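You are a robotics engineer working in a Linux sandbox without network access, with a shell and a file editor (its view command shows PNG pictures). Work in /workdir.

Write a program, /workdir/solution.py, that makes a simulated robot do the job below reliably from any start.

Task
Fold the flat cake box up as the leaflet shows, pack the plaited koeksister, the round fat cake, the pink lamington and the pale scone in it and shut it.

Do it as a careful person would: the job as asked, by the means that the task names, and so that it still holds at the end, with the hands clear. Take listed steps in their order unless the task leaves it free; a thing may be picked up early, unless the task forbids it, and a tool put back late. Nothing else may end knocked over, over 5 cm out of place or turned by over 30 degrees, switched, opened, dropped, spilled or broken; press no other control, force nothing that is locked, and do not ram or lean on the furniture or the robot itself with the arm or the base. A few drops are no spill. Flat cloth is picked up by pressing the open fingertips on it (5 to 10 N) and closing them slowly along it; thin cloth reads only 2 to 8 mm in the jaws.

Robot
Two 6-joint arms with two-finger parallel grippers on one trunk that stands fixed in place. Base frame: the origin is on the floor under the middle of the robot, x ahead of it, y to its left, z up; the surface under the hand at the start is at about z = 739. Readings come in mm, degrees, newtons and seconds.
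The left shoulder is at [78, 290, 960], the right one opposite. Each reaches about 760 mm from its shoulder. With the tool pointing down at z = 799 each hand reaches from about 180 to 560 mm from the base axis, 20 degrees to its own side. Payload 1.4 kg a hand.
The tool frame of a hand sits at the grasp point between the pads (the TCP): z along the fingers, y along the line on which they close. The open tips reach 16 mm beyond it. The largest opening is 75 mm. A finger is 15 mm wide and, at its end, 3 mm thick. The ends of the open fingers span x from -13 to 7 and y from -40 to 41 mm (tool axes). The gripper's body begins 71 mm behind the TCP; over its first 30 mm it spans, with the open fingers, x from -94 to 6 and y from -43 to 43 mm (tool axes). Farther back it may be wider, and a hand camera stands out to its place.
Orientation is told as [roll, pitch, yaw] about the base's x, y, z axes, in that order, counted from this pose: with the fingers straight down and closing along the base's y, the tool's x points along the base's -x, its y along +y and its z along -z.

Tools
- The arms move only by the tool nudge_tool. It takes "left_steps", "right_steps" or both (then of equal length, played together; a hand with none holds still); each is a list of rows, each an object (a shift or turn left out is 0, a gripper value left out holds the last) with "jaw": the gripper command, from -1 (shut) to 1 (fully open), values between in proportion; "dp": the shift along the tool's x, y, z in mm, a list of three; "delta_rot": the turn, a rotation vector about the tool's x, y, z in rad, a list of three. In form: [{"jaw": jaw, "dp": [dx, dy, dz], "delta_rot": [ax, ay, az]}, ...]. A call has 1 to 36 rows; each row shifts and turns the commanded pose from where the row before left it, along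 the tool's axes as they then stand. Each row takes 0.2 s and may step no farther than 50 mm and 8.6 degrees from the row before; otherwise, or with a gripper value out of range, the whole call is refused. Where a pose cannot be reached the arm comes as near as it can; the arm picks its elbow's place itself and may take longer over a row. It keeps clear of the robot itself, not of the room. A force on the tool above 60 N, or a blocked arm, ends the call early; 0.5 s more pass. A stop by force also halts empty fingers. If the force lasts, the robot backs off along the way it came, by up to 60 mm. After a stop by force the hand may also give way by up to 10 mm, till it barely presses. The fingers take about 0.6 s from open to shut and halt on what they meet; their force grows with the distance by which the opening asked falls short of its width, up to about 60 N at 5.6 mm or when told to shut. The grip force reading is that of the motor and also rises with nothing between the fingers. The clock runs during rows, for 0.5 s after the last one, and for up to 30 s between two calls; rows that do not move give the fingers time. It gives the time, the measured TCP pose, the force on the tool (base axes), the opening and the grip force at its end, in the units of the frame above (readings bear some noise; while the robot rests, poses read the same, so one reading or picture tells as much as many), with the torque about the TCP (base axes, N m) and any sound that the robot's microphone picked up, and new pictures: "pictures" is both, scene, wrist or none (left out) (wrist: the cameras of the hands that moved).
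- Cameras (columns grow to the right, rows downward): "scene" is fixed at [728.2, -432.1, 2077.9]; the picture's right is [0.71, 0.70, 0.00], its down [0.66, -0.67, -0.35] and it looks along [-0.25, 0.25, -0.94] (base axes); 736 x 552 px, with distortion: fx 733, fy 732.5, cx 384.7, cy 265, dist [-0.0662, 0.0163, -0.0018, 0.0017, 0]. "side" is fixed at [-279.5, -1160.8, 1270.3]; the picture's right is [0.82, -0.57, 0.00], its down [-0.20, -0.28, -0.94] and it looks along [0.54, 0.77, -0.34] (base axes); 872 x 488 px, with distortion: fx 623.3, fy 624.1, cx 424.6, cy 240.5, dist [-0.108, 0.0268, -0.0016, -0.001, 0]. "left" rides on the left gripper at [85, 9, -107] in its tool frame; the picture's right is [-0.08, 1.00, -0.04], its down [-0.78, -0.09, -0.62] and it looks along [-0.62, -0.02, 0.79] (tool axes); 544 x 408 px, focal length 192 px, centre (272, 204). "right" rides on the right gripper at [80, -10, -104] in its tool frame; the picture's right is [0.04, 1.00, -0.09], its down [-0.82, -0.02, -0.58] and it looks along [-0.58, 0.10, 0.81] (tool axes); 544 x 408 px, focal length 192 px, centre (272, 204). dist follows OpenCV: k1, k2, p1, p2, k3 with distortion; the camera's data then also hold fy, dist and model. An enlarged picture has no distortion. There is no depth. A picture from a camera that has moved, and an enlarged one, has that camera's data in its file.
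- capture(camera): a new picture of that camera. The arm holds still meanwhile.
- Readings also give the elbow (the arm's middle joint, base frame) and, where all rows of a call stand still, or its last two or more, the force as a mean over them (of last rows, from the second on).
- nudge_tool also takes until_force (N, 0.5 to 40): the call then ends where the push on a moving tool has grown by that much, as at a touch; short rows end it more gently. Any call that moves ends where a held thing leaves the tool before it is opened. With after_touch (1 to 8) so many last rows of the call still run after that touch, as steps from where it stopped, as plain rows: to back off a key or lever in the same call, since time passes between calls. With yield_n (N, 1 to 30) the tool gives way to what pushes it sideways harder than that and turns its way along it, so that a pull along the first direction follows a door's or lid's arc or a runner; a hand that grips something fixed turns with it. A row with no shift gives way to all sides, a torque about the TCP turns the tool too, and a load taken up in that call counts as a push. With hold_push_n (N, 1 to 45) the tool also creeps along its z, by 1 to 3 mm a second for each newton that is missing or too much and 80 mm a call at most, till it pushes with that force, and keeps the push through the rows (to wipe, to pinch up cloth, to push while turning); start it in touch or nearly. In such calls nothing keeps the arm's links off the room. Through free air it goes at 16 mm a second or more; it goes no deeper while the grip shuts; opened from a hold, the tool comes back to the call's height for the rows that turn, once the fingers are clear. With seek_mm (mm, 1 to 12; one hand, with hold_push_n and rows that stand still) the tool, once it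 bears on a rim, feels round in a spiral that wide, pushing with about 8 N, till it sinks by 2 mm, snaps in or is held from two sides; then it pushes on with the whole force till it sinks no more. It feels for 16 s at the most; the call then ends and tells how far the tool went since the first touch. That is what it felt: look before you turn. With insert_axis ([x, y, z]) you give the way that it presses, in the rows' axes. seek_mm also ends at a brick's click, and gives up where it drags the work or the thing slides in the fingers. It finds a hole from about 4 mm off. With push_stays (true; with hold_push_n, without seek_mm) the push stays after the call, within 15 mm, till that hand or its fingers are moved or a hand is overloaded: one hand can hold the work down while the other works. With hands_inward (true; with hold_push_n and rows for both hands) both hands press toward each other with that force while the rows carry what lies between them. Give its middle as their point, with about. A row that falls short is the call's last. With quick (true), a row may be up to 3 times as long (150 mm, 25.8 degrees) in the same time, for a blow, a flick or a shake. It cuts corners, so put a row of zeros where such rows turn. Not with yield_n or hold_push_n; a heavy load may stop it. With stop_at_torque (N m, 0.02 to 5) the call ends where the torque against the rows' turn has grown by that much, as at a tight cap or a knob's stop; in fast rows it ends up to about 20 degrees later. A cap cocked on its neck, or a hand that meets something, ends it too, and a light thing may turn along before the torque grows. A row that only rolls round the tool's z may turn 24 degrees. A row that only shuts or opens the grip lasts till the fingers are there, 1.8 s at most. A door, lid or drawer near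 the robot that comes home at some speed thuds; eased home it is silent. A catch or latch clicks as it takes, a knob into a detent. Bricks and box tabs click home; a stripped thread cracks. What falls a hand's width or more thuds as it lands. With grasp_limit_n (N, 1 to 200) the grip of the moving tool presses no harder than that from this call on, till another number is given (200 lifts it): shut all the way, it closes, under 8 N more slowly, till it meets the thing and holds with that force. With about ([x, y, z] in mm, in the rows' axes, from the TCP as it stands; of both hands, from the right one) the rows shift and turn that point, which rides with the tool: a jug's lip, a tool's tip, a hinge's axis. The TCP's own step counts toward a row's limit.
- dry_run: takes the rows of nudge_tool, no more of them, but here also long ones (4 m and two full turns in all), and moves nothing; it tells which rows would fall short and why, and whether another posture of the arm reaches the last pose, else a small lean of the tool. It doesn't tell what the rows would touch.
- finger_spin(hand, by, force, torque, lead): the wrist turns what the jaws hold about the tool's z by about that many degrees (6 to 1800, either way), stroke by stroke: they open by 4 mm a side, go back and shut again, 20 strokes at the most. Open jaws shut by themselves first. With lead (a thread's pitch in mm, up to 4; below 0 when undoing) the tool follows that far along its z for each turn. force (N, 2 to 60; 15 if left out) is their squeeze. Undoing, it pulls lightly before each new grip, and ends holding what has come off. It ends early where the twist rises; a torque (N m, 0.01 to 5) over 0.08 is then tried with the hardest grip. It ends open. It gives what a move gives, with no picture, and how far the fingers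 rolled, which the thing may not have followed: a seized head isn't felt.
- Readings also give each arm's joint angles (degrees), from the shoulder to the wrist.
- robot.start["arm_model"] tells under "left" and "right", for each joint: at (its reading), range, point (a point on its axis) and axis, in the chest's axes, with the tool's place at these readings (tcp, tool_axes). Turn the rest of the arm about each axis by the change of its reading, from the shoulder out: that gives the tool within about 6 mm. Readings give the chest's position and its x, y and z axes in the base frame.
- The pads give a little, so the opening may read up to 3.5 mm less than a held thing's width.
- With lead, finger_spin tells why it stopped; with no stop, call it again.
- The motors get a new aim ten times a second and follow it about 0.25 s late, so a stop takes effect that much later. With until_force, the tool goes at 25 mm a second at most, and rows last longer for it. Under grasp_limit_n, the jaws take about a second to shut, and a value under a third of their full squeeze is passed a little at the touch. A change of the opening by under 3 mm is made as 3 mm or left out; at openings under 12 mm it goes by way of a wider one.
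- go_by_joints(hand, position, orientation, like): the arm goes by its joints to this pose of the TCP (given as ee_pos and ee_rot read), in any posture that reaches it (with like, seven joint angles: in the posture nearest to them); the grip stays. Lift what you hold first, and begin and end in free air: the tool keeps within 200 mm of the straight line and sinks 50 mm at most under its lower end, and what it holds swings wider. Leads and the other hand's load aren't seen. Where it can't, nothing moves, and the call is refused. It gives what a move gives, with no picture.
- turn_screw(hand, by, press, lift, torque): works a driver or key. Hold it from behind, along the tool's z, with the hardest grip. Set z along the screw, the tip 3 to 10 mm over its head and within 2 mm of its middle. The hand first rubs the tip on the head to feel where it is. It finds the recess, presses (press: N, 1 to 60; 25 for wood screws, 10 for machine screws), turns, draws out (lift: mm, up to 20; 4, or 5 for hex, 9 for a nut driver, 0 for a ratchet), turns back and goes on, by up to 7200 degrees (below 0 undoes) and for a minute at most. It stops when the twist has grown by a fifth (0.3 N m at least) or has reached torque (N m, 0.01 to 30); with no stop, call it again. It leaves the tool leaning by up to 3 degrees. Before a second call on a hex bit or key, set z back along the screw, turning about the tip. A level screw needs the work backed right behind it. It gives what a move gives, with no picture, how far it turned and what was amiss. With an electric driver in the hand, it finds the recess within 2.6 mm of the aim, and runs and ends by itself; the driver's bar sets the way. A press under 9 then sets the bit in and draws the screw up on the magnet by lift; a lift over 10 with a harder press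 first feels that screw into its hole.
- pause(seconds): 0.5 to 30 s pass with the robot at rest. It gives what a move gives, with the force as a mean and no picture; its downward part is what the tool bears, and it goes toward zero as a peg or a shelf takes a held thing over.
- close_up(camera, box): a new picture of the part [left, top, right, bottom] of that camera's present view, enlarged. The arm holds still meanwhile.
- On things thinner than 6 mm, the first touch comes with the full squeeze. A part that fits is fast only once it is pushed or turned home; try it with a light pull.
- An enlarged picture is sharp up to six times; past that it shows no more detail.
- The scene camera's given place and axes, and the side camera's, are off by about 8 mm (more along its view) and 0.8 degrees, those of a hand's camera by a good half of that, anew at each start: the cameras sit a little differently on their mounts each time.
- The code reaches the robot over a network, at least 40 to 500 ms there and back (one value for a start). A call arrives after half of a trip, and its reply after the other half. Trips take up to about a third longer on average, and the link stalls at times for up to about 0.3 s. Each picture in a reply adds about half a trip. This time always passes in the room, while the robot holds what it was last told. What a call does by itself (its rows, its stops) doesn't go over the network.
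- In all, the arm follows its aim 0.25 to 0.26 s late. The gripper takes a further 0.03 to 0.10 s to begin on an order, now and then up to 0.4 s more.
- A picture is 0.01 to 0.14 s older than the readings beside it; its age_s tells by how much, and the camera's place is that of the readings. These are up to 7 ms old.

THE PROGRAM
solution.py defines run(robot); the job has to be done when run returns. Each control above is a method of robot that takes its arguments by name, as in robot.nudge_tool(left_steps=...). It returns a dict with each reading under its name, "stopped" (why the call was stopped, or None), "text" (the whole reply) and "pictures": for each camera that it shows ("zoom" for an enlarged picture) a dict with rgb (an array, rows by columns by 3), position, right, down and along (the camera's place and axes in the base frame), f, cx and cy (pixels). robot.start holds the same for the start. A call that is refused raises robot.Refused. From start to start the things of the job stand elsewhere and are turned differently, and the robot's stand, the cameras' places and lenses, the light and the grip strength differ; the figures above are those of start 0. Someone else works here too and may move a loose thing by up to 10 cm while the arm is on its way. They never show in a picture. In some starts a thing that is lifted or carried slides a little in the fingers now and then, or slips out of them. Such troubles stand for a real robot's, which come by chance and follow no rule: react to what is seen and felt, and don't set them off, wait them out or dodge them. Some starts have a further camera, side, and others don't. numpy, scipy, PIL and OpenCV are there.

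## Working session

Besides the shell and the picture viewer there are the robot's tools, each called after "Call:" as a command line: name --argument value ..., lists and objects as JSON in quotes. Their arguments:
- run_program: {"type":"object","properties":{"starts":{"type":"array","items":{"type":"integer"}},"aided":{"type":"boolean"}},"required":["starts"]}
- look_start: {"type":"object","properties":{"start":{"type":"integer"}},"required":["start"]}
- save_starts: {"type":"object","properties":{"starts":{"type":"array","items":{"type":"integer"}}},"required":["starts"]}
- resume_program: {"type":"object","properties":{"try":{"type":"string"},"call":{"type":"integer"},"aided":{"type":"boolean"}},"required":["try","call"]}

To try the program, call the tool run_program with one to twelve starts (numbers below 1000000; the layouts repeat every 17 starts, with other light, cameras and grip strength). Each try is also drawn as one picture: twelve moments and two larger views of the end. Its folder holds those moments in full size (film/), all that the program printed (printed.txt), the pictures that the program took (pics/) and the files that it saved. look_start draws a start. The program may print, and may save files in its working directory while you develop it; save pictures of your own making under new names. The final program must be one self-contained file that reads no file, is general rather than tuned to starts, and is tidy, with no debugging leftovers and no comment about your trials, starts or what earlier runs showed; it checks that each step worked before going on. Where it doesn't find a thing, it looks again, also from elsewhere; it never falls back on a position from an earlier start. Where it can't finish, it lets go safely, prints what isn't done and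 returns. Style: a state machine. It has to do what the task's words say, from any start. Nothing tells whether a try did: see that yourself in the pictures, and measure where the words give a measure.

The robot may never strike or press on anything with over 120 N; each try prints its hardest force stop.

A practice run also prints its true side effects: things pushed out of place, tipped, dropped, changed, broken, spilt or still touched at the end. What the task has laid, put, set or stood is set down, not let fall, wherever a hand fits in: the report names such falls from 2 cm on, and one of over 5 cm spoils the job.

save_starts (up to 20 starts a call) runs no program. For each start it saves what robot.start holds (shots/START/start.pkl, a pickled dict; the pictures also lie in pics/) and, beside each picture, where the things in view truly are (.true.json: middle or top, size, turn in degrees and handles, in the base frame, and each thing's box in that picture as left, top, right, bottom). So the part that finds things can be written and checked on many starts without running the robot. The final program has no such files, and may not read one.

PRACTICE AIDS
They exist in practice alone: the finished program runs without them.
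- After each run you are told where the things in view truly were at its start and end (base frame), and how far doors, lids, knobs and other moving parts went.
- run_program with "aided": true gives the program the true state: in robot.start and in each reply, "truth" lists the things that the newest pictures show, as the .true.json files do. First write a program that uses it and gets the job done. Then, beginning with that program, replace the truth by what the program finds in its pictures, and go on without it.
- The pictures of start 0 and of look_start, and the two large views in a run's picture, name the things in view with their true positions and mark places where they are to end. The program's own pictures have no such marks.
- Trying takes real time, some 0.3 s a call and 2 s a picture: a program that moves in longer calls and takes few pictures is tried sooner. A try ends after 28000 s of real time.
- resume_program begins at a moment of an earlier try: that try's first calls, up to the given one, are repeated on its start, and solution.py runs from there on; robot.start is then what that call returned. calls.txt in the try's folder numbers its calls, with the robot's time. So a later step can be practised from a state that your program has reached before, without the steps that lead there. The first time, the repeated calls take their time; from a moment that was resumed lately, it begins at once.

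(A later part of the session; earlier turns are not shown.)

```bash
cd /workdir; cat dev/k7_job.py
```

```text
# ---------------------------------------------------------------- the job

FOLDING_PLACE, PACKING_PLACE = (412.0, -240.0, 0.0), (402.0, -135.0, -2.0)
# Where a hand can't get at a crease, the box is slid to these changes of its place in turn.
PLACE_CHANGES = ((0, 0, 0), (12, 0, 3), (-14, 0, 0), (25, -35, 0), (-10, 35, -3))
# For each state: how many turns it may take, and what isn't done if the job ends there.
STATES = {"look_over": (4, "finding the box, the tray and the leaflet"), "learn_right": (5, "sighting the right arm"),
          "learn_left": (5, "sighting the left arm"), "fold_sides": (32, "standing the sides up"),
          "fold_ears": (18, "turning the ears in"), "fold_front": (32, "locking the front wall"),
          "fold_wings": (26, "folding the lid's wings"), "raise_back": (14, "folding the flap and raising the back wall"),
          "pack": (20, "packing the cakes"), "put_tray_back": (6, "putting the tray back"), "shut": (7, "shutting the lid"),
          "check_lid": (10, "seating the lid")}


class Job:
    """The state machine. Each state is a method that does one step, checks it, and gives the next state."""

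    def __init__(self, robot):
        self.rig = Rig(robot)
        self.left, self.right = self.rig.left, self.rig.right
        self.box = Box(shifted(slid(FOLDING_PLACE), TABLE_Z * Z))
        self.folds = self.box.folds
        self.room = Room(self.rig, self.box)
        self.hands, self.packer = Hands(self.rig, self.room, self.box), Packer(self.rig, self.room)
        self.corner = self.tray_home = None
        self.places, self.slides, self.misses = {}, 0, 0

    def work(self):
        """Go through the states; after trouble, let go, look again and take the same state anew."""
        state, turns, troubles = self.look_over, Counter(), 0
        while state and turns[state] < STATES[state.__name__][0] and troubles < 5:
            turns[state] += 1
            state, troubles = self.take_turn(state, troubles)
        with contextlib.suppress(Trouble):
            self.let_go()
            self.stand_aside(self.box.points())
        if state:
            undone = list(STATES.values())[list(STATES).index(state.__name__):]
            print("Not done:", "; ".join(what for _, what in undone))
        else:
            print("The box is folded, packed and shut.")

    def take_turn(self, state, troubles):
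        """Gives the next state, and how many turns in a row have ended in trouble."""
        try:
            if troubles:
                self.let_go()
                if self.left.sightings:
                    self.see_box()
            following = state()
        except Trouble as trouble:
            print("Trouble in %s: %s" % (STATES[state.__name__][1], trouble))
            log('TROUBLE',trouble)
            self.misses += isinstance(trouble, OutOfReach)
            return state, troubles + 1
        if following != state:
            self.misses = 0
        return following, 0

    def let_go(self):
        for arm in (self.left, self.right):
            self.room.let_go(arm)
            self.rig.settle(arm)

    # ---- looking

    def stand_aside(self, points, arms=None):
        for arm in arms or (self.right, self.left):
            step = self.room.lookout(arm, points)
            if np.abs(arm.aim_at(step) - arm.aim).max() > 8:
                self.room.go(arm, step, grasp_limit_n=FULL_GRIP)

    def see_blank(self):
        """Find the flat blank anew; tells whether it lies as it was thought to."""
        self.stand_aside(self.box.points())
        view = self.rig.look("scene", self.box.points(110))
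        camera = fit_camera_to_blank(view, inv(search_blank(view, self.box.pose[2, 3])[0]) @ view.pose, level=True)
        if camera is None:
            raise Trouble("the flat box isn't to be seen")
        before, self.box.pose = self.box.pose, view.pose @ inv(camera)
        log('blank',self.box.pose[:3,3],bearing(self.box.pose[:,0]))
        return np.less(gap(before, self.box.pose), (1.5, 0.5)).all()

    def see_box(self, arms=None):
        """See where the box is and how it is folded; where it isn't found, or not all of it, look again."""
        arms, margin = arms or (self.right, self.left), 40
        for _ in range(4):
            self.stand_aside(self.box.points(margin - 40), arms)
            views = [self.rig.look(name, self.box.points(margin)) for name in ("scene", *(arm.side for arm in arms))]
            before, found = self.box.points(), track(self.box, views)
            if found and margin == 40 and np.abs(self.box.points() - before).max() < 50:
                return
            margin = 40 if found else 200
        raise Trouble("the box isn't to be seen")

    def see_cakes(self):
        """Find the tray and the cakes anew; where the scene camera misses a cake, the hands' cameras look too."""
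        z, fixtures = self.box.pose[2, 3], self.room.fixtures
        around = np.concatenate([apply(fixtures["tray"].pose, lifted(outline_samples(rectangle(TRAY_SIZE + more), 50)[0], 20))
                                 for more in (-90, 0, 200)] + [apply(self.box.pose, lifted(outline_samples(rectangle(140), 30)[0], 20))])
        self.stand_aside(around)
        cakes, kinds = [], [kind for kind, _ in CAKE_SEATS]
        for name in ("scene", *SIDES):
            view = self.rig.look(name, around + 60 * unit(around - around.mean(0)))
            if name == "scene":
                fixtures["tray"] = find_tray(view, self.corner, fixtures["tray"])
            blocks = self.room.blocks(("bottom", "tray", "wall", *range(len(CAKE_SEATS)))) + list(map(cake_block, cakes))
            for cake in find_cakes(view, kinds, z + CARD, around.min(0) - 100, around.max(0) + 100, blocks):
                cakes.append(cake)
                kinds.remove(cake.kind)
            if not kinds:
                break
        else:
            raise Trouble("the %s isn't to be seen" % kinds[0])
        for k, cake in enumerate(cakes):
            on_tray = (np.abs(apply(inv(fixtures["tray"].pose), cake.pose[:3, 3])) < fixtures["tray"].half).all()
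            cake.pose[2, 3] = z + (TRAY_FLOOR if on_tray else CARD)
            fixtures[k] = cake_block(cake)
        return cakes

    # ---- states

    def look_over(self):
        self.stand_aside(np.array(list(itertools.product(range(270, 700, 70), range(-560, 400, 80), [TABLE_Z]))))
        scene, whole = self.rig.cameras["scene"], self.rig.look("scene")
        self.box.pose = search_blank(whole, TABLE_Z)[0]
        view = self.rig.look("scene", self.box.points(45))
        camera = fit_camera_to_blank(view, inv(self.box.pose) @ view.pose)
        if camera is None:
            raise Trouble("the flat box isn't to be seen")
        seen = view.pose @ inv(camera)
        self.box.pose = pose(turn(Z, bearing(seen[:, 0])), (*seen[:2, 3], (2 * TABLE_Z + seen[2, 3]) / 3))
        whole.pose = scene.pose = self.box.pose @ camera
        whole.palette = scene.palette = Palette.of_blank(view, camera)
        self.corner, self.room.fixtures = find_fixtures(whole, self.box.pose[2, 3])
        return self.learn_right

    def learn(self, arm, count):
        """Have an arm see the blank from so many places; what it saw while the blank was moved doesn't count."""
        kept = list(arm.sightings)
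        survey(self.room, arm, np.r_[FOLDING_PLACE[:2], self.box.pose[2, 3]], count - len(kept))
        if not self.see_blank():
            arm.sightings = kept
            fit_arm(arm)
        return len(arm.sightings) >= 0.7 * count

    def learn_right(self):
        return self.learn_left if self.learn(self.right, 12) else self.learn_right

    def learn_left(self):
        return self.fold_sides if self.learn(self.left, 10) else self.learn_left

    def put_in_place(self, liked):
        """Slide the box by a standing side wall to a place near the liked one, if it isn't there; tells whether it was slid."""
        walls = [name for name in WALLS if self.folds[name] > 53]
        wanted = tuple(np.add(liked, PLACE_CHANGES[self.misses % len(PLACE_CHANGES)]))
        cramped = self.misses and wanted not in self.places
        if wanted not in self.places:
            pried = (-137, 0) if liked == FOLDING_PLACE else (-124.5, -220)
            self.places = {wanted: Place(self.box, self.room.fixtures, self.corner,
                                         np.r_[apply(self.right.foot, (*wanted[:2], TABLE_Z))[:2], wanted[2]], pried)}
        place = self.places[wanted]
        self.slides = self.slides + 1 if walls and (cramped or not place.suits(self.box.pose)) and self.slides < 2 else 0
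        if not self.slides:
            return False
        log('place',place.pose[:3,3],bearing(place.pose[:,0]))
        first_that_works(walls, lambda name: self.hands.slide(self.right, name, place.pose))
        self.see_box()
        return True

    def stand_up(self, names):
        """Take the panel that is furthest on one step toward standing upright; tells whether all stand."""
        def step(name):
            if self.folds[name] < 53:
                self.hands.pry(self.right, name)
            else:
                self.hands.flatten(self.right, name, 170, 6)

        names = sorted((name for name in names if self.folds[name] < 90), key=lambda name: -round(self.folds[name] / 10))
        if names:
            first_that_works(names, step)
            self.see_box()
        return not names

    def fold_sides(self):
        done = not self.put_in_place(FOLDING_PLACE) and self.stand_up(WALLS)
        return self.fold_ears if done else self.fold_sides

    def fold_ears(self):
        ears = [name for name in EARS if self.folds[name] < 83]
        if not ears:
            return self.fold_front
        if not self.put_in_place(FOLDING_PLACE):
            self.hands.swing_ear(self.right, ears[0], 158, 6)
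            self.see_box()
        return self.fold_ears

    def fold_front(self):
        self.box.locked = self.rig.clicks > 0 and self.folds["front"] > 80 and self.folds["top"] + self.folds["inner"] > 165
        if self.box.locked:
            return self.fold_wings
        if self.put_in_place(FOLDING_PLACE if self.folds["front"] < 42 else PACKING_PLACE):
            return self.fold_front
        if self.folds["front"] < 8 and self.hands.slope("top") < 24:
            self.hands.pry(self.right, "top", 88)
        elif self.folds["front"] < 8 and self.hands.slope("top") < 62:
            self.hands.crease_inner(self.right)
        elif self.folds["front"] < 42:
            self.hands.pry(self.right, "front")
        else:
            self.hands.roll_in(self.left, self.right, lambda: self.see_box([self.right]))
        self.see_box()
        return self.fold_front

    def fold_wings(self):
        done = not self.put_in_place(PACKING_PLACE) and self.stand_up(WINGS)
        return self.raise_back if done else self.fold_wings

    def raise_back(self):
        if self.folds["back"] > 18:
            return self.pack
        if self.put_in_place(PACKING_PLACE):
            return self.raise_back
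        if self.folds["flap"] < 38:
            self.hands.pry(self.right, "flap", 100)
        else:
            out = self.hands.pin(self.left, (-10, 20), itertools.product((150, 180), (20, 28, 36)))
            self.hands.raise_lid(self.right)
            self.rig.move(self.left, out, 15)
        self.see_box()
        return self.raise_back

    def pack(self):
        loose = dict(enumerate(self.see_cakes()))
        seats = []
        for kind, place in CAKE_SEATS:
            seat = self.box.pose @ pose(p=(*place, CARD))
            on_it = [k for k, cake in loose.items() if cake.kind == kind and gap(cake.pose, seat)[0] < 20]
            if on_it:
                del loose[on_it[0]]
            else:
                seats.append((kind, seat))
        strays = [k for k, cake in loose.items() if (np.abs(apply(inv(self.box.pose), cake.pose[:3, 3])) < EAR_Y).all()]
        moves = [(k, seat) for k, (kind, seat) in itertools.product(strays, seats) if loose[k].kind == kind]
        moves += [(k, seat) for (kind, seat), k in itertools.product(seats, loose) if loose[k].kind == kind and k not in strays]
        for arm, (k, seat) in itertools.product((self.left, self.right), moves):
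            block = self.room.fixtures.pop(k)
            holds = self.packer.plan(arm, loose[k], seat)
            if holds:
                self.packer.carry(arm, loose[k], *holds)
                self.see_box()
                return self.pack
            self.room.fixtures[k] = block
        if len(strays) == len(loose):
            return self.put_tray_back
        tray = self.room.fixtures["tray"].pose
        self.tray_home = tray if self.tray_home is None else self.tray_home
        self.packer.shift_tray(self.left, shifted(tray, 70 * unit((ARM_FOOT["left"] - tray[:3, 3]) * (1, 1, 0))))
        return self.pack

    def put_tray_back(self):
        tray = self.room.fixtures["tray"].pose
        if self.tray_home is not None:
            home = min((self.tray_home, self.tray_home @ slid((0, 0, 180))), key=lambda T: gap(T, tray)[1])
            if np.greater(gap(tray, home), (20, 10)).any():
                self.packer.shift_tray(self.left, home)
                self.see_cakes()
                return self.put_tray_back
        return self.shut

    def shut(self):
        if self.put_in_place(PACKING_PLACE):
            return self.shut
        hands, left, right = self.hands, self.left, self.right
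        out = hands.pin_front(left)
        stance = hands.lower_lid(right)
        self.rig.move(left, out, 12)
        self.see_box([left])
        out = hands.tuck_flap(left)
        stance.frame = hands.crease_frame("back")
        hands.roll_lid(right, stance, (74, 79, 82))
        self.rig.guide(left, out, 60)
        hands.press_home(right, stance, 82)
        self.see_box()
        return self.check_lid

    def check_lid(self):
        slope = 180 - self.folds["back"] - self.folds["lid"]
        if slope > 18:
            return self.shut
        if slope > 3 or self.folds["back"] < 84:
            self.hands.press_again(self.right)
            self.see_box()
            return self.check_lid
        if min(self.folds[name] for name in ("flap", *WINGS)) < 50:
            raise Trouble("the flap or a wing is outside the box")
        return None


def first_that_works(names, step):
    """Take the step for the first of the names at which the hand can get."""
    for name in names[:-1]:
        try:
            return step(name)
        except OutOfReach:
            continue
    return step(names[-1])
```

```bash
cd /workdir; cat dev/k5_fold.py
```

```text
# ---------------------------------------------------------------- folding card

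INNER, MIDDLE, OUTER = -1, 0, 1
PITCHES = (0, 10, -10, 20, 30)
# For each crease: the places along it, and the pitches of the hand, from which to choose.
STANCES = {"near side": ((0, 25, -25), PITCHES), "far side": ((0, 25, -25), PITCHES), "flap": ((0, 25, -25), PITCHES),
           "near wing": ((-15, -30, 0), PITCHES), "far wing": ((15, 30, 0), PITCHES), "top": ((0,), (23,)),
           "inner": ((0, 25, -25), (20, 10, 30)), "front": ((0,), (23, 12, 0))}


class Stance:
    """How a hand stands at a crease. The frame has x along the crease, y toward the panel's edge, z up from the table."""

    def __init__(self, frame, back, pitch):
        self.frame, self.axes = frame, attitude(back, pitch)
        self.tip = TIP + 5.5 * np.clip(pitch / 5, -1, 1) * X

    def step(self, y, z, roll, width=0.0, finger=MIDDLE, inward=0.0, down=0.0):
        """One fingertip at (y, z), the hand leaning inward by roll, and pushing inward and down with so many newtons."""
        part = self.tip + finger * width / 2 * self.axes[1]
        return Step(self.frame @ placed(turn(X, roll) @ self.axes, (0, y, z), part), width,
                    self.frame[:3, :3] @ (0, -inward, -down), part)

    def place(self, arm, finger):
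        """Where one of the arm's fingertips is now, as (y, z)."""
        return apply(inv(self.frame) @ arm.pose, self.tip + finger * arm.width / 2 * self.axes[1])[1:]


def touch_down(hand):
    """The steps that bring a fingertip gently down on the card and press on it; hand(force) gives each."""
    return [above(hand(0), 5), *map(hand, (0, 0.1, 3, 20))]


class Hands:
    """The moves that fold card."""

    def __init__(self, rig, room, box):
        self.rig, self.room, self.box = rig, room, box

    def crease_frame(self, name, along=0.0):
        _, point, axis, outline = PANELS[name]
        middle = point + axis * (along + axis[:2] @ ((outline.min(0) + outline.max(0)) / 2 - point[:2]))
        return self.box.pose @ pose(np.array([axis, cross(Z, axis), Z]).T, middle * (1, 1, 0))

    def edge(self, name):
        """How far out from its crease, and how high above it, a panel's free edge is."""
        last = {"top": "inner", "front": "top"}.get(name, name)
        _, point, axis, outline = PANELS[last]
        corner = outline[np.argmax(outline @ cross(Z, axis)[:2])]
        return apply(inv(self.crease_frame(name)) @ self.box.frames()[last], (*corner, CARD / 2))[1:] - (0, CARD / 2)

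    def slope(self, name):
        return bearing(self.edge(name))

    def expect(self, name, angle):
        self.box.folds.update({"top": 0.35 * angle, "inner": 0.65 * angle} if name == "top" else {name: angle})

    def stance(self, arm, name, steps, choices=None, moving=None):
        """The easiest way for the arm to stand at a crease and take steps(stance)."""
        (places, pitches, backs), best = (*(choices or STANCES[name]), (180, 0))[:3], (-np.inf, None)
        for (k, along), (m, pitch), back in itertools.product(enumerate(places), enumerate(pitches), backs):
            if best[0] < 14 - 1.5 * (k + m):
                stance = Stance(self.crease_frame(name, along), back, pitch)
                ease = self.room.ease(arm, steps(stance), moving or [n for n in PANELS if name in lineage(n)])
                best = max(best, (min(ease, 14) - 1.5 * (k + m) - 100 * (ease < 0), stance), key=lambda pair: pair[0])
        if best[0] < -50:
            raise OutOfReach("the %s hand can't get at the %s" % (arm.side, name))
        self.box.touched.append(name)
        log('stance',name,best[0],apply(inv(self.box.pose),best[1].frame[:3,3]),best[1].axes[:,0]*10)
        return best[1]

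    def pry(self, arm, name, most=None):
        """Stand one fingertip on the card behind a crease, pinch the panel's edge with the other, and lever it up, if
        need be to a given angle at most. An unbroken crease takes a harder pinch; an edge that has slipped before is
        taken with the fingertip's whole width."""
        reach, height = self.edge(name)
        slipped = height < 6 and name in self.box.touched
        squeeze, top = 22 if slipped else 16 if height < 6 else 12, 27.0 if slipped and name == "top" else 38.0
        inside = np.clip(67 - reach, 11, 16 if height < 6 else 45)
        wide = min(FULL_OPENING, inside + reach + 8)
        lean = -np.degrees(1.5 * CARD / (wide - 8))

        def hand(stance, width, roll, down=0.0, inward=0.0):
            return stance.step(-inside, 0 if down else CARD, roll, width, INNER, inward, down)

        stance = self.stance(arm, name, lambda s: [above(hand(s, wide, lean), height + 22), hand(s, wide, lean, 24),
                                                   hand(s, reach, top - 6, 22)], slipped and (STANCES[name][0], (0,)))
        top = min(top, top + arm.joints(hand(stance, reach, top, 22))[1] / 1.5)
        press = max([24] + [down for down in (28, 33) if height < 14 and self.room.ease(arm, [hand(stance, wide, lean, down)], PANELS) > 0])
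        shut = inside * cosd(top) + np.hypot(reach, height) * cosd(most - top) if most else 0
        way = [(15, 70), (13, 40), (1, 20)] if name == "front" else [(0, height + 25)]
        way = [stance.step(out - inside, z, lean, wide, INNER) for out, z in way]
        self.room.go(arm, way[0], grasp_limit_n=FULL_GRIP)
        self.rig.move(arm, way[1:] + touch_down(lambda down: hand(stance, wide, lean, down)), 20, rest=1)
        for _ in range(6):
            width = arm.width
            self.rig.move(arm, [hand(stance, width - 8, lean, 21)], 20, shut, 3, grasp_limit_n=squeeze)
            if width - arm.width < 0.5 or arm.grip > 0.6 * squeeze:
                break
        slow = np.r_[np.arange(lean, 4, 0.5 if height < 6 else 2), np.arange(4, 20, 1.2)] if height < 14 else [4]
        self.rig.move(arm, [hand(stance, arm.width - inside * roll / 55, roll, np.interp(roll, (14, 38), (press, 22)), 3)
                            for roll in (*slow, *np.arange(top, slow[-1], -3.5)[::-1])], 30, shut)
        self.rig.wait(3)
        inside = -stance.place(arm, INNER)[0]
        self.rig.move(arm, [hand(stance, arm.width + more, top - 1, 16 - more / 2) for more in (4, 8, 13)]
                      + [hand(stance, width, roll, 8) for width, roll in np.linspace((arm.width + 13, top), (FULL_OPENING, 20), 6)[1:]]
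                      + [hand(stance, FULL_OPENING, 15), above(hand(stance, FULL_OPENING, 5), height + 32)], 20)
        self.expect(name, 24 + 0.85 * np.degrees(np.arctan2(height, reach)))

    def take(self, arm, name, later):
        """Take a raised panel by its faces, in a stance that allows the later steps; gives that and the panel's angle."""
        reach, height = self.edge(name)
        now, length = np.degrees(np.arctan2(height, reach)), np.hypot(reach, height)
        first = min(max(now - 90, -22), now - 56)
        spread = length * sind(90 + first - now)

        def astride(stance):
            return [stance.step(reach + 11, height + 16, first / 3, reach + 18, OUTER),
                    stance.step(reach + 10, height - 6, first * 0.7, (reach + spread) / 2 + 18, OUTER),
                    stance.step(reach + 8 + (height - 4) * sind(first), max(4, 14 + spread * sind(first)), first, spread + 17, OUTER)]

        stance = self.stance(arm, name, lambda s: astride(s) + later(s))
        self.room.go(arm, astride(stance)[0], grasp_limit_n=FULL_GRIP)
        self.rig.move(arm, astride(stance)[1:], 15)
        self.rig.move(arm, [stance.step(-16 * sind(first), CARD / 2 + 16 * cosd(first), first)], 6, 0, 4, grasp_limit_n=40)
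        return stance, first + 90

    def crease_inner(self, arm, angle=128.0):
        """Take the raised inner wall by its faces, and fold it over while its crease is pressed on the table."""
        def hand(stance, fold, down=0.0):
            return stance.step(16 * cosd(fold), CARD / 2 + 16 * sind(fold), fold - 90, down=down)

        stance, now = self.take(arm, "inner", lambda s: [hand(s, 68, 16), hand(s, angle - 4, 16)])
        self.rig.move(arm, [hand(stance, fold, 16) for fold in np.linspace(now, angle, 12)], 20, rest=1)
        self.rig.wait(4)
        self.rig.move(arm, [hand(stance, fold, 16) for fold in np.linspace(angle, 80, 6)] + [hand(stance, 80)], 20)
        self.rig.move(arm, [hand(stance, 80)] * 3 + [withdrawn(hand(stance, 80), 55)], opening=40)
        self.box.folds.update(top=8.0, inner=0.57 * angle)

    def flatten(self, arm, name, angle, hold=0):
        """Stand one fingertip on the card, and push a standing panel over toward it with the other."""
        reach, height = self.edge(name)
        inside, top = min(67 - reach, 1.12 * np.hypot(reach, height)), 35.0
        first = np.clip(np.degrees(np.arctan2(height, reach)) - 65, -2, 15)

        def hand(stance, width, roll, down=0.0, inward=0.0):
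            return stance.step(-inside, 0 if down else CARD, roll, width, INNER, inward, down)

        def pushed(stance, fold):
            roll = np.clip(fold - 72, first, top)
            slant = 90 + roll - fold
            touch = np.hypot(reach, height) * sind(slant) if slant > 0 else inside * sind(roll) * np.tan(np.radians(slant))
            return hand(stance, min(FULL_OPENING, inside * cosd(roll) + touch + 1.5), roll, 24, roll / 9)

        stance = self.stance(arm, name, lambda s: [above(hand(s, FULL_OPENING, first), 62), hand(s, 20, top - 7, 24)])
        top = min(top, top + arm.joints(pushed(stance, angle))[1] / 1.5)
        self.room.go(arm, above(hand(stance, FULL_OPENING, first), height + 14), grasp_limit_n=FULL_GRIP)
        self.rig.move(arm, touch_down(lambda down: hand(stance, FULL_OPENING, first, down)), 20)
        folds = np.arange(angle, np.degrees(np.arctan2(height, reach)) - 10, -7)[::-1]
        for part in np.array_split(folds, 3):
            self.rig.move(arm, [pushed(stance, fold) for fold in part], 30, grasp_limit_n=15)
        if hold:
            self.rig.wait(hold)
        inside = -stance.place(arm, INNER)[0]
        self.rig.move(arm, [hand(stance, width, top - 3, 12) for width in np.linspace(arm.width, FULL_OPENING, 4)[1:]]
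                      + [hand(stance, FULL_OPENING, 18, 4), hand(stance, FULL_OPENING, 12), above(hand(stance, FULL_OPENING, 8), 62)], 20)
        self.expect(name, 0.57 * angle)

    def swing_ear(self, arm, name, angle, hold=0):
        """Take a standing ear by its faces and turn it in, while the other hand keeps the box from turning along."""
        side, _, _, outline = PANELS[name]
        corner = np.sign(outline[0])
        sense, now = corner[0] * corner[1], self.box.folds[name]
        hinge = self.box.pose @ pose(turn(PANELS[side][2], min(self.box.folds[side] - 90, -1)), np.r_[corner * (SIDE_X, EAR_Y), 0])

        def hand(fold, yaw=None):
            axes = attitude(180 + sense * ((fold if yaw is None else yaw) - 90))
            return Step(hinge @ placed(axes, 39 * heading(90 * corner[1] + sense * fold) + 34 * Z), 50)

        last = 0.59 * angle
        first = next((fold for fold in np.arange(max(now, -15), 90, 5) if arm.joints(hand(fold))[1] > 4), now)
        unpin = self.pin(self.rig.other(arm), (52, 174), [(188, 0, 50)], 2 * SHUT)
        self.room.go(arm, above(hand(now, yaw=first), 34), grasp_limit_n=FULL_GRIP)
        self.rig.move(arm, [hand(now, yaw=first), hand(first)])
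        self.rig.move(arm, [], opening=0, rest=4, grasp_limit_n=45)
        for part in np.array_split(np.linspace(first, angle, 21), 3):
            self.rig.move(arm, [above(hand(fold), -3) for fold in part], opening=0)
        self.rig.wait(hold)
        self.rig.move(arm, [above(hand(fold), -3) for fold in np.linspace(angle, last, 9)[1:]], opening=0)
        self.rig.move(arm, [hand(last)] * 3 + [above(hand(last), 34)], opening=36)
        self.expect(name, 0.58 * angle)
        self.rig.move(self.rig.other(arm), unpin, 15)

    def tuck(self, arm):
        """Push the front wall upright with one fingertip and the inner wall down with the other, and shut the jaws on the
        doubled wall; gives the steps that hold it upright, let it go and leave it."""
        def scoop(stance, front, off=2.5, back=0.0):
            y, z = turn(Z, front)[:2, :2] @ (38, -off) + back * heading(32)[:2]
            return stance.step(y, z, np.interp(front, (50, 90), (-58, -50)), FULL_OPENING, OUTER)

        now = self.box.folds["front"]
        stance = self.stance(arm, "front", lambda s: [scoop(s, now, 10, 32), scoop(s, 90), s.step(-3.4, 22, 0, 9), s.step(8, 80, -20, 50)],
                             ((-50, -40), (37, 30, 22)))
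        self.room.go(arm, scoop(stance, now, 10, 32), grasp_limit_n=FULL_GRIP)
        self.rig.guide(arm, [scoop(stance, now, 10, 16), scoop(stance, now, 9)]
                       + [scoop(stance, front) for front in (*np.linspace(now, 94, 5)[1:], 94)]
                       + [stance.step(*row, OUTER) for row in ((-1, 40, -50, 52), (0, 34, -44, 46), (1, 27, -35, 42),
                                                               (1.5, 21, -24, 37), (1.5, 18, -16, 29))], 44)
        self.rig.move(arm, [stance.step(-7, 18, -9, down=6)], 4, rest=3, grasp_limit_n=12)
        z = stance.place(arm, MIDDLE)[1]
        if arm.width > 35 or z > 38:
            raise Trouble("the inner wall doesn't go down")
        return [stance.step(-3.4, z, 0), stance.step(-3.4, z, 0, 50), stance.step(8, 80, -20, 50)]

    def press_ridge(self, arm, look):
        """Press on the doubled wall's ridge till both tabs click into their slots. The other hand holds the wall by turns
        loosely, which lets the top crease give, and snugly, which keeps the tabs over the slots."""
        def steps(angles, x):
            tip = TIP + SHUT / 2 * np.sign(angles[2]) * Y
            step = Step(self.box.pose @ placed(attitude(*angles), (x, WALL_Y - 3.5, HEIGHT + 1), tip), SHUT)
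            return [above(step, height) for height in (30, 16, 9, 4, 0)] + [step._replace(force=-down * Z) for down in (10, 18, 24, 29)]

        def hold(opening, rest=4):
            self.rig.move(holder, [], opening=opening, rest=rest)

        def press():
            self.rig.guide(arm, way[2:5])
            with contextlib.suppress(GaveWay):
                for step in way[5:]:
                    self.rig.move(arm, [step], 10, rest=3)
                    if self.rig.clicks >= clicks + 2 or apply(inv(self.box.pose) @ arm.pose, TIP)[2] < HEIGHT - 10:
                        break
                hold(loose, 10)
            self.rig.move(arm, [Step(arm.pose), way[1]], 15, SHUT)

        holder, clicks = self.rig.other(arm), self.rig.clicks
        loose, thickness = min(holder.width + 8, 17.5), min(holder.width, 9.2)
        hold(loose)
        self.rig.move(holder, [], rest=2, grasp_limit_n=FULL_GRIP)
        look()
        attitudes = (-120, 12, -15), (-130, 16, -28), (-140, 16, -34), (110, -12, 0), (125, -12, 0)
        way = max(itertools.starmap(steps, itertools.product(attitudes, (45, 62))),
                  key=lambda way: min(10, self.room.ease(arm, way[::4], PANELS)))
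        log('ridge',self.room.ease(arm, way[::4], PANELS),apply(inv(self.box.pose)@way[4].pose,TIP),way[0].pose[:3,0]*10)
        self.room.go(arm, way[0], grasp_limit_n=FULL_GRIP)
        self.rig.move(arm, way[1:2], 10)
        for opening in (loose, *(thickness + more for more in (0.4, -0.4, 1.0, 0))):
            hold(opening)
            press()
            if self.rig.clicks >= clicks + 2:
                break
        self.rig.move(arm, way[:1])
        return self.rig.clicks > clicks

    def pin(self, arm, point, attitudes, opening=FULL_OPENING):
        """Hold the box on the table by pressing the fingertips on flat card; gives the steps that let it go again."""
        def steps(angles):
            step = Step(self.box.pose @ placed(attitude(*angles), (*point, CARD), TIP + 5.5 * X), opening, -14 * Z)
            return [withdrawn(above(step, 8), 72), above(step, 8), above(step, -1), step]

        way = max(map(steps, attitudes), key=lambda way: self.room.ease(arm, way))
        log('pin',self.room.ease(arm, way))
        self.room.go(arm, way[0], grasp_limit_n=FULL_GRIP)
        self.rig.move(arm, way[1:], 15)
        return way[2::-1]

    def roll_in(self, tucker, presser, look):
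        """Roll the inner wall over the ears and lock it; look() sees where that has shifted the box to."""
        unpin = self.pin(presser, (30, -36), itertools.product((-90,), (28, 22, 32)), 40)
        upright, loose, away = self.tuck(tucker)
        self.rig.move(presser, unpin, 15)
        self.rig.move(tucker, [upright], 6, rest=2, grasp_limit_n=30)
        self.rig.guide(tucker, [upright] * 2)
        self.box.folds.update(front=90.0, top=55.0, inner=120.0)
        locked = self.press_ridge(presser, look)
        self.box.folds.update(zip(("front", "top", "inner"), (90.0, 86.0, 94.0) if locked else (52.0, 33.0, 87.0)))
        self.rig.move(tucker, [loose] * 3 + [away])

    def on_lid(self, crease, panel, along, off, **folds):
        """The place (y, z) by a crease of a point that is so far along a panel of the lid, and off its outer face."""
        frame = inv(self.crease_frame(crease)) @ self.box.pose @ panel_poses({**self.box.folds, **folds})[panel]
        return apply(frame, (0, PANELS[panel][1][1] - along, -off))[1:]

    def raise_lid(self, arm, crease=112.0, angle=78.0):
        """Take the raised flap by its faces, crease it, and swing the lid and the back wall up by it."""
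        def hand(stance, swing, flap, down=0.0):
            return stance.step(*self.on_lid("flap", "flap", 16, -CARD / 2, back=swing, flap=flap), swing + flap - 90, down=down)

        stance, now = self.take(arm, "flap", lambda s: [hand(s, 0, crease), hand(s, angle, 52)])
        self.rig.move(arm, [hand(stance, 0, flap, 4) for flap in np.linspace(now, crease, 6)], 20, rest=1)
        self.rig.wait(4)
        self.rig.move(arm, [hand(stance, 0, flap) for flap in np.linspace(crease, 66, 5)], 20)
        for part in np.array_split(np.linspace(0, angle, 12), 3):
            self.rig.move(arm, [hand(stance, swing, max(52, 64 - swing)) for swing in part])
        self.rig.wait(4)
        last = 0.52 * angle
        self.rig.move(arm, [hand(stance, swing, 56) for swing in np.linspace(angle, last, 6)])
        self.rig.move(arm, [hand(stance, last, 62)] * 3 + [withdrawn(hand(stance, last, 62), 50)], opening=50)
        self.box.folds.update(back=28.0, flap=57.0)

    def pin_front(self, arm):
        """Hold the box on the table by pressing on the top of its doubled wall, clear of the flap's way."""
        def steps(stance):
            return [stance.step(-3, HEIGHT + z, -52, SHUT) for z in (25, 10, 4)] + [stance.step(-3, HEIGHT + 4, -52, SHUT, down=8)]

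        stance = self.stance(arm, "front", steps, ((0,), (20, 30, 10)))
        self.room.go(arm, steps(stance)[0], grasp_limit_n=FULL_GRIP)
        self.rig.move(arm, steps(stance)[1:], 10)
        return [steps(stance)[2], stance.step(10, HEIGHT + 9, -52, SHUT), stance.step(40, HEIGHT + 15, -52, SHUT)]

    def lid_fork(self, stance, lid, along=68):
        """The step with one fingertip behind the upright back wall and the other on the lid."""
        y, z = self.on_lid("back", "lid", along, 0, back=90, lid=lid) - (0, 36)
        return stance.step(0, 36, -np.degrees(np.arctan2(z, -y)), FULL_OPENING, OUTER)

    def lower_lid(self, arm, angle=68.0):
        """Push the lid up with one fingertip and the back wall upright with the other, and roll the lid down."""
        def push(stance, back, lid, along, width=SHUT, off=0.0):
            return stance.step(*self.on_lid("back", "lid", along, off, back=back, lid=lid), -66, width, INNER)

        fork = functools.partial(self.lid_fork, along=62)
        now = self.box.folds["back"], self.box.folds["lid"]
        stance = self.stance(arm, "back", lambda s: [push(s, *now, 105, off=22), push(s, 65, 35, 70, 75), fork(s, 30), fork(s, angle)],
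                             ((0,), (30, 20, 40)))
        self.room.go(arm, withdrawn(push(stance, *now, 105, off=22), 45), grasp_limit_n=FULL_GRIP)
        self.rig.move(arm, [push(stance, *now, 105, off=22)], 20)
        self.rig.guide(arm, [push(stance, *np.maximum(now, folds), *rest) for *folds, rest in (
            (0, 0, (100,)), (50, 3, (95,)), (60, 15, (88, 40)), (65, 30, (78, 75)), (72, 40, (68, 75)), (82, 36, (62, 75)))]
                       + [fork(stance, lid) for lid in (32, 40, 48, 55, 62, angle, angle)], 45)
        self.box.folds.update(back=89.0, lid=angle - 3)
        return stance

    def roll_lid(self, arm, stance, lids):
        self.rig.guide(arm, [self.lid_fork(stance, lid) for lid in lids], 45)
        self.box.folds.update(back=89.0, lid=lids[-1], flap=180.0 - lids[-1])

    def press_home(self, arm, stance, now):
        """Roll the lid right down, hold it there for the creases to set, and leave it."""
        self.roll_lid(arm, stance, np.arange(93, now, -2.8)[::-1])
        self.rig.wait(4)
        self.rig.move(arm, [Step(shifted(arm.pose, up * (Z - 0.4 * self.box.pose[:3, 1]))) for up in (0, 5, 15, 40)], 12)

    def press_again(self, arm):
        """Press down a lid whose flap is in."""
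        now = min(88, self.box.folds["back"] + self.box.folds["lid"] - 92)
        stance = self.stance(arm, "back", lambda s: [withdrawn(self.lid_fork(s, now), 50), self.lid_fork(s, 93)], ((0,), (30, 20, 40)))
        self.room.go(arm, withdrawn(self.lid_fork(stance, now), 50), grasp_limit_n=FULL_GRIP)
        self.rig.guide(arm, [withdrawn(self.lid_fork(stance, now), distance) for distance in (15, 5, 0)])
        self.press_home(arm, stance, now)

    def tuck_flap(self, arm):
        """Push the flap in with one fingertip and the lid down with the other, till the flap is behind the front wall."""
        def fork(stance, y, z):
            return stance.step(y, z, -40, 32, OUTER)

        y, z = self.on_lid("front", "flap", 27, 0)
        stance = self.stance(arm, "front", lambda s: [fork(s, y + 20, z + 24), fork(s, -14, 58)], ((0,), (20, 30, 40)), PANELS)
        self.room.go(arm, fork(stance, y + 20, z + 24), grasp_limit_n=FULL_GRIP)
        way = [(y + 5, z + 6), *np.linspace((y, z), (-16, 84), 5)[1:], (-16.5, 80), (-16, 73), (-15, 65), (-14, 58)]
        self.rig.guide(arm, [fork(stance, *place) for place in way], 45)
        return [fork(stance, *place) for place in ((-9, 58), (-3, 58), (5, 60), (35, 75))]

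    def slide(self, arm, name, to):
        """Take a standing wall by its faces and slide the box to a pose."""
        angle = self.box.folds[name]
        held = np.clip(angle, 85, 90)

        def steps(stance):
            hold, carried = (stance.step(-3.4 if name == "front" else 36 * cosd(fold), 38 * sind(angle), held - 90, 44)
                             for fold in (angle, held))
            way = [Step(blend(self.box.pose, to, s) @ inv(self.box.pose) @ carried.pose, 44) for s in (0.33, 0.67, 1)]
            return [above(hold, 45), hold, *way, above(way[-1], 45)]

        way = steps(self.stance(arm, name, steps, ((0, -30, 30), (20, 10, 30, 0, -10))))
        self.room.go(arm, way[0], grasp_limit_n=FULL_GRIP)
        self.rig.move(arm, way[1:2], 15)
        self.rig.move(arm, [], opening=0, rest=4, grasp_limit_n=40)
        self.rig.move(arm, way[2:-1], 12, 0, rest=2)
        self.rig.move(arm, way[-2:-1] * 3 + way[-1:], opening=44)
        self.box.pose = to
```

```bash
cd /workdir; cat dev/k3_motion.py
```

```text
# ---------------------------------------------------------------- moving the arms

SIDES = ("left", "right")
TIP = np.array([0.5, 0.0, 16.0])
SHUT, FULL_OPENING, FULL_GRIP = 3.0, 75.0, 200
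JOINT_GIVE = np.degrees(1 / np.array([80.0, 80.0, 80.0, 12.0, 12.0, 11.0]))
JOINT_PLAY = np.array([0.1, 0.37, 0.25, 0.25, 0.27, 0.2])
LOOKOUT_BEARINGS = {"left": (-40, -20, 0), "right": (-100, -75, -50, -25, 0, 25)}
LINK_BALLS = 23
PLATFORM_CORNER = np.array([168.0, 873.0])
ERROR_MEAN = np.r_[np.zeros(6), 0.05, 0.04, 0.45, 0.6, 0, 0, 0, 0, -0.8, 0, np.zeros(6)]
ERROR_SPREAD = np.r_[0.3, 0.7, 0.7, 2, 2, 3, 0.03, 0.03, 0.15, 0.3, 15, 15, 10, 0.4, 0.7, 1.5, 3, 3, 3, 0.35, 0.35, 0.35]

# A place on a hand's way: its true pose, its opening (None: as before), and the force with which a part of it pushes.
Step = namedtuple("Step", "pose opening force part", defaults=(None, (0, 0, 0), TIP))
Block = namedtuple("Block", "pose half")


class Trouble(Exception):
    """A step did not work out."""


class OutOfReach(Trouble):
    """A step wasn't begun, as the arm can't take it."""


class GaveWay(Trouble):
    """A move was given up, as it was ended early time and again."""


def attitude(back, pitch=0.0, roll=0.0):
    """Tool axes with the camera side toward the bearing back; pitch swings the tips away from that side."""
    return turn(Z, back + 180) @ TOOL_DOWN @ turn(X, roll) @ turn(Y, -pitch)


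def placed(R, point, part=TIP):
    """The tool pose that puts this part of the hand at the point."""
    return pose(R, np.asarray(point, float) - R @ part)


def withdrawn(step, distance):
    return Step(shifted(step.pose, -distance * step.pose[:3, 2]), step.opening)


def above(step, height):
    return Step(shifted(step.pose, height * Z), step.opening)


def block_gap(balls, blocks):
    if not blocks:
        return np.inf
    poses, halves = map(np.array, zip(*blocks))
    over = np.abs((balls[None, :, :3] - poses[:, None, :3, 3]) @ poses[:, :3, :3]) - halves[:, None]
    return (np.linalg.norm(np.maximum(over, 0), axis=2) + np.minimum(over.max(2), 0) - balls[:, 3]).min()


def hidden(eye, balls, points):
    """Which of the points the balls hide from the eye."""
    rays, middles = unit(points - eye), balls[:, :3] - eye
    along = rays @ middles.T
    return ((along > balls[:, 3]) & ((middles ** 2).sum(1) - along ** 2 < balls[:, 3] ** 2)).any(1)


class Arm:
    """One arm: what it reads, what it was last told, and how its readings differ from the truth."""

    def __init__(self, side, reply):
        self.side = side
        self.note(reply)
        self.opening = FULL_OPENING
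        self.play, self.droop = JOINT_PLAY, np.zeros(6)
        self.halt()
        self.sure = True
        self.told_mount = inv(self.reading) @ View(reply["pictures"][side]).pose
        self.sightings, self.tips = [], []
        self.set_errors(np.zeros(len(ERROR_SPREAD)))

    def set_errors(self, errors):
        """Joint offsets, sag of the joints, and misplacement of the arm's foot and of its camera."""
        self.errors = errors
        values = ERROR_MEAN + errors * ERROR_SPREAD
        self.offsets, self.sag = values[:6], np.r_[0, values[6:10], 0]
        self.foot = pose(p=ARM_FOOT[self.side]) @ small_pose(values[10:16]) @ pose(p=-ARM_FOOT[self.side])
        self.mount = self.told_mount @ small_pose(values[16:22])

    def note(self, reply):
        R = Rotation.from_euler("xyz", reply[self.side + "_ee_rot"], degrees=True).as_matrix() @ TOOL_DOWN
        self.reading = pose(R, reply[self.side + "_ee_pos"])
        self.q = inverse(self.side, self.reading)[0]
        self.force = np.array(reply[self.side + "_wrist_force"], float)
        self.width, self.grip = reply[self.side + "_width"], reply[self.side + "_grasp_force"]

    def halt(self):
        """After a stop, the motors aim at where they are."""
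        self.command, self.aim, self.lead = self.reading, self.q, np.zeros(6)

    def true(self, q, load=0.0):
        """The true pose of the tool at these joint readings."""
        return self.foot @ forward(self.side, q + self.offsets + self.sag * (weight_torques(self.side, q) - load))[0]

    @property
    def pose(self):
        return self.true(self.q, (self.aim - self.q) / JOINT_GIVE)

    def joints(self, step):
        """The joint readings to aim at for a step, and their least distance from a limit."""
        true = inv(self.foot) @ step.pose
        q, margin = inverse(self.side, true)
        aim = free = q - self.offsets - self.sag * weight_torques(self.side, q)
        if np.any(step.force):
            _, points, axes = forward(self.side, q)
            aim = free + (JOINT_GIVE + self.sag) * (np.cross(axes, apply(true, step.part) - points) @ step.force) / 1000
        spare = min((np.minimum(aim, free) - JOINT_LOW).min(), (JOINT_HIGH - np.maximum(aim, free)).min())
        return np.clip(aim, JOINT_LOW, JOINT_HIGH), spare if margin > -6 else min(spare, margin)

    def aim_at(self, step):
        if self.joints(Step(step.pose))[1] < -5:
            raise Trouble("the %s arm can't reach %s" % (self.side, step.pose[:3, 3].round()))
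        return self.joints(step)[0]

    def row(self, aim, opening):
        """The row that takes the joints to aim, leading each by what its friction holds back."""
        self.lead = np.clip(self.lead + 1.5 * (aim - self.aim), self.droop - self.play, self.droop + self.play)
        command = forward(self.side, aim + self.lead)[0]
        step = inv(self.command) @ command
        self.command, self.aim, self.opening = command, aim, opening
        return {"dp": step[:3, 3].tolist(), "delta_rot": log_rot(step[:3, :3]).tolist(),
                "jaw": float(np.clip(2 * opening / FULL_OPENING - 1, -1, 1))}

    def balls(self, q, opening):
        true = q + self.offsets + self.sag * weight_torques(self.side, q)
        balls = arm_balls(self.side, true, hand_balls(opening, self.mount))
        return np.c_[apply(self.foot, balls[:, :3]), balls[:, 3]]

    def body_gap(self, balls):
        """How far the arm keeps from the plate that it stands on, and its hand from its upper link."""
        over = apply(inv(self.foot), balls[:-8, :3])[:, ::2] - PLATFORM_CORNER
        return min((np.linalg.norm(np.maximum(over, 0), axis=1) + np.minimum(over.max(1), 0) - balls[:-8, 3]).min(),
                   2 * ball_gap(balls[:-LINK_BALLS], balls[-8:]))


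class Rig:
    """Both arms and the cameras."""

    def __init__(self, robot):
        self.robot = robot
        self.reply, self.clicks = robot.start, 0
        self.arms = {side: Arm(side, robot.start) for side in SIDES}
        self.left, self.right = self.arms["left"], self.arms["right"]
        self.cameras = {name: View(robot.start["pictures"][name]) for name in ("scene", *SIDES)}

    def other(self, arm):
        return self.left if arm is self.right else self.right

    def call(self, tool, **arguments):
        try:
            reply = getattr(self.robot, tool)(**arguments)
        except self.robot.Refused as refusal:
            log('REFUSED',refusal)
            raise Trouble("%s was refused: %s" % (tool, refusal)) from refusal
        self.clicks += sum(line.count("click") for line in reply["text"].splitlines() if line.startswith("heard"))
        if "left_ee_pos" in reply:
            self.reply = reply
            for arm in self.arms.values():
                arm.note(reply)
        return reply

    def play(self, arm, stops, speed, rest=0, tries=4, **options):
        """Take an arm through stops (six joints and the opening), at no more than speed mm a row.

        What gives way between the jaws ends a call early; both arms then go on from where they were."""
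        path = [np.r_[arm.aim, arm.opening]]
        for stop in stops:
            fine = np.linspace(path[-1], stop, 9)
            poses = [forward(arm.side, q)[0] for q in fine]
            costs = np.cumsum([0] + [max(np.divide(gap(a, b), (speed, min(7.2, speed / 2)))) + 1e-6
                                     for a, b in zip(poses, poses[1:])])
            shares = np.interp(np.linspace(0, costs[-1], int(costs[-1]) + 2)[1:], costs, np.linspace(0, 1, 9))
            path += list(fine[0] + shares[:, None] * (stop - fine[0]))
        path = path[1:] + path[-1:] * rest
        other = self.other(arm)
        other_stop = np.r_[other.aim, other.opening]
        for first in range(0, len(path), 36):
            rows = [arm.row(stop[:6], stop[6]) for stop in path[first:first + 36]]
            reply = self.call("nudge_tool", **{arm.side + "_steps": rows}, **options)
            if reply["stopped"]:
                for halted in (arm, other):
                    halted.halt()
                    self.settle(halted)
                gave_way = re.search(r"row (\d+).*left the tool", reply["stopped"])
                if not gave_way:
                    raise Trouble(reply["stopped"])
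                self.play(other, [other_stop], 20)
                if not tries:
                    raise GaveWay("what the jaws hold keeps giving way")
                return self.play(arm, path[first + int(gave_way[1]) - 1:], speed, tries=tries - 1, **options)
            if "out of reach" in reply["text"]:
                self.settle(arm)
                raise Trouble("the %s arm fell short" % arm.side)

    def move(self, arm, steps, speed=25.0, opening=None, rest=0, **options):
        """Take a hand through steps along straight lines; an opening given here holds from the start and for all."""
        if opening is not None:
            arm.opening = opening
        elif steps and (steps[0].opening or 0) > arm.width:
            arm.opening = arm.width
        stops = [np.r_[arm.aim, arm.opening]]
        for step in steps:
            a, b = forward(arm.side, stops[-1])[0], forward(arm.side, arm.aim_at(step))[0]
            count = int(max(np.divide(gap(a, b), (0.97 * speed, 0.97 * min(7.2, speed / 2))))) + 1
            goal = step.opening if opening is None and step.opening is not None else stops[-1][6]
            stops += [np.r_[inverse(arm.side, blend(a, b, s))[0], stops[-1][6] + s * (goal - stops[-1][6])]
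                      for s in np.arange(1, count + 1) / count]
        self.play(arm, stops[1:] or stops, speed, rest, **options)

    def guide(self, arm, steps, strain=30.0, **options):
        """Take a hand through steps against a light load, making up each time for how far it has stayed behind."""
        boost = arm.aim - arm.q
        for step in steps:
            goal = arm.aim_at(step)
            self.play(arm, [np.r_[goal + boost, arm.opening if step.opening is None else step.opening]], 12, **options)
            boost += 0.8 * (goal - arm.q)
            log('  strain',gap(forward(arm.side, arm.aim)[0], arm.reading)[0],'lag',gap(forward(arm.side, goal)[0], arm.reading)[0])
            if gap(forward(arm.side, goal + boost)[0], arm.reading)[0] > strain:
                self.play(arm, [np.r_[arm.q, arm.opening]], 12)
                raise Trouble("something holds the %s hand back" % arm.side)

    def settle(self, arm):
        """After a call that was cut short, the motors may aim elsewhere than was thought; have them aim at where the hand is."""
        here, q, arm.sure = arm.reading, arm.q, False
        place = {key: list(self.reply[arm.side + name]) for key, name in
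                 (("position", "_ee_pos"), ("orientation", "_ee_rot"), ("like", "_joint angles"))}
        with contextlib.suppress(Trouble):
            self.call("go_by_joints", hand=arm.side, **place)
            arm.command, arm.aim, arm.lead, arm.sure = here, q, np.zeros(6), True

    def wait(self, seconds):
        self.call("pause", seconds=seconds)

    def look(self, name, points=None):
        """A new picture from a camera, enlarged to the part that shows these points."""
        camera = self.cameras[name]
        if name in SIDES:
            camera.pose = self.arms[name].pose @ self.arms[name].mount
        if points is None:
            picture = self.call("capture", camera=name)["pictures"][name]
        else:
            size = np.array(camera.rgb.shape[1::-1])
            pixels = np.clip(camera.project(points), 0, size)
            half = size / 2 * max(0.15, (np.ptp(pixels, axis=0) / size).max())
            middle = np.clip((pixels.min(0) + pixels.max(0)) / 2, half, size - half)
            part = np.r_[middle - half, middle + half].round().astype(int).tolist()
            picture = self.call("close_up", camera=name, box=part)["pictures"]["zoom"]
        view = View(picture, camera.palette)
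        view.pose = camera.pose
        return view


class Room:
    """What the arms must keep clear of, and the ways round it."""

    MARGIN = 22.0

    def __init__(self, rig, box):
        self.rig, self.box = rig, box
        self.fixtures = {}
        self.random = np.random.default_rng(0)

    def blocks(self, without=()):
        return [block for name, block in {**self.fixtures, **self.box.blocks()}.items() if name not in without]

    def gauge(self, arm, opening, without=()):
        """A function that tells how far the arm, at given joints, is from everything but the named panels."""
        other = self.rig.other(arm)
        neighbour = other.balls(other.q, other.width)
        neighbour = neighbour[(neighbour[:, 3] > 6) | (np.arange(len(neighbour)) % 4 == 0)]
        blocks = self.blocks(without)

        def clearance(q):
            balls = arm.balls(q, opening)
            return min(block_gap(balls, blocks), (balls[:, 2] - balls[:, 3]).min() - self.box.pose[2, 3],
                       ball_gap(balls, neighbour) - 10, arm.body_gap(balls) - 5)
        return clearance

    def detours(self, arm, start, goal):
        """Lists of joint stops between start and goal, the plainest first."""
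        def raised(q, height):
            return inverse(arm.side, shifted(forward(arm.side, q)[0], height * Z))[0]

        yield []
        for height in (35, 70, 120, 190):
            yield [raised((start + goal) / 2, height)]
            yield [raised(start, height)]
            yield [raised(goal, height)]
            yield [raised(start, height), raised(goal, height)]
        for _ in range(120):
            ends = [raised(q, self.random.uniform(0, 200)) for q in (start, goal)]
            yield [q + self.random.normal(0, (15, 15, 15, 25, 25, 20)) for q in ends]

    def route(self, arm, goal, opening):
        """Joint stops that lead to the goal; the margin tapers off toward ends that are close to something.

        Early on the way, the jaws may still be as they are now."""
        def clearance(q, early):
            return min(gauge(q) for gauge in gauges[:1 + early])

        gauges = [self.gauge(arm, opening)] + [self.gauge(arm, arm.width)] * bool(abs(arm.width - opening) > 8)
        ends = np.array([clearance(arm.aim, True), clearance(goal, False)])
        best = (-np.inf, None)
        for vias in self.detours(arm, arm.aim, goal):
            stops = np.array([arm.aim, *(np.clip(q, JOINT_LOW + 2, JOINT_HIGH - 2) for q in vias), goal])
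            lengths = np.cumsum([0, *np.linalg.norm(np.diff(stops, axis=0) * (6, 4, 5, 3, 3, 2), axis=1)])
            worst = np.inf
            for s in self.random.permutation(np.arange(8, lengths[-1], 16)):
                need = min(self.MARGIN, *(ends - 3 + 0.15 * np.maximum(np.array([s, lengths[-1] - s]) - 40, 0)))
                worst = min(worst, clearance(np.array([np.interp(s, lengths, joint) for joint in stops.T]), s < 180) - need)
                if worst <= best[0]:
                    break
            if worst > best[0]:
                best = (worst, stops[1:])
            if worst >= 0:
                break
        if best[0] < -10:
            raise Trouble("the %s arm finds no free way" % arm.side)
        return best[1]

    def go(self, arm, step, speed=42.0, **options):
        """Take a hand through free air to a step, slowing down at the end."""
        opening = arm.opening if step.opening is None else step.opening
        *stops, goal = self.route(arm, arm.aim_at(step), opening or arm.width)
        back = [arm.aim, *stops][-1] - goal
        stops += [goal + back * min(0.5, degrees / (np.abs(back).max() + 1e-9)) for degrees in (3, 1, 0)]
        arm.opening = opening
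        self.rig.play(arm, [np.r_[q, opening] for q in stops], speed, **options)
        if not arm.sure:
            arm.halt()
            self.rig.settle(arm)
            self.rig.move(arm, [step])

    def let_go(self, arm):
        """Stop pushing, open the jaws as far as the fixtures allow, and draw the hand back from whatever it is at."""
        if self.gauge(arm, arm.width)(arm.q) < 12:
            here = Step(arm.pose)
            way = [here] * 4 + [withdrawn(here, 35), above(withdrawn(here, 35), 35)]
            roomy = block_gap(arm.balls(arm.q, FULL_OPENING), list(self.fixtures.values())) > 5
            self.rig.move(arm, [step for step in way if arm.joints(step)[1] > -5], 15,
                          FULL_OPENING if roomy else min(FULL_OPENING, arm.width + 15))

    def ease(self, arm, steps, without=()):
        """How comfortably the arm can take these steps; below 0 it can't. The fingers may touch anything."""
        plans = [arm.joints(step) for step in steps]
        ease = min(margin for _, margin in plans)
        if ease < 0:
            return ease - 100
        other = self.rig.other(arm)
        neighbour = other.balls(other.q, other.width)
        blocks = self.blocks(without)
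        raised = [block for block in blocks if block.pose[2, 3] > self.box.pose[2, 3] + 2 * CARD]
        for step, (aim, _) in zip(steps, plans):
            balls, asked = (arm.balls(q, step.opening or 0) for q in (arm.joints(Step(step.pose))[0], aim))
            fingers, body = np.split(balls, [2 * len(FINGER_BALLS)])
            ease = min(ease, max(0.5, 8 + block_gap(fingers, raised)))
            ease = min(ease, arm.body_gap(balls) - 6, arm.body_gap(asked) - 6, ball_gap(balls, neighbour) - 12,
                       ball_gap(asked[-LINK_BALLS:], neighbour[-LINK_BALLS:]) - 35,
                       2 * block_gap(body, blocks) - 4, 2 * ((body[:, 2] - body[:, 3]).min() - self.box.pose[2, 3]) - 10)
        return ease

    def lookout(self, arm, points):
        """A step to wait at, where the arm hides few of the points from the scene camera and its own camera shows many."""
        camera, eye = self.rig.cameras[arm.side], self.rig.cameras["scene"].pose[:3, 3]
        choices = []
        for towards, out, z, swing, pitch in itertools.product(LOOKOUT_BEARINGS[arm.side], (170, 240), (935, 1010),
                                                               (-70, -35, 0, 35, 70), (5, 30)):
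            T = placed(attitude(towards + 180 + swing, pitch), ARM_FOOT[arm.side] * (1, 1, 0) + out * heading(towards) + z * Z)
            step = Step(arm.foot @ T, FULL_OPENING)
            q, margin = arm.joints(step)
            if margin > 5:
                balls, lens = arm.balls(q, FULL_OPENING), step.pose @ arm.mount
                seen = camera.shows(camera.project(points, lens), 12) & ~hidden(lens[:3, 3], balls + (0, 0, 0, 2), points)
                choices.append((seen.mean() - 4 * hidden(eye, balls + (0, 0, 0, 15), points).mean()
                                - np.linalg.norm(lens[:3, 3] - points.mean(0)) / 1000 - np.abs(q - arm.aim).max() / 500, step))
        for _, step in sorted(choices, key=lambda choice: -choice[0]):
            if self.gauge(arm, FULL_OPENING)(arm.joints(step)[0]) > 30:
                return step
        raise Trouble("the %s arm has no room to stand aside" % arm.side)
```

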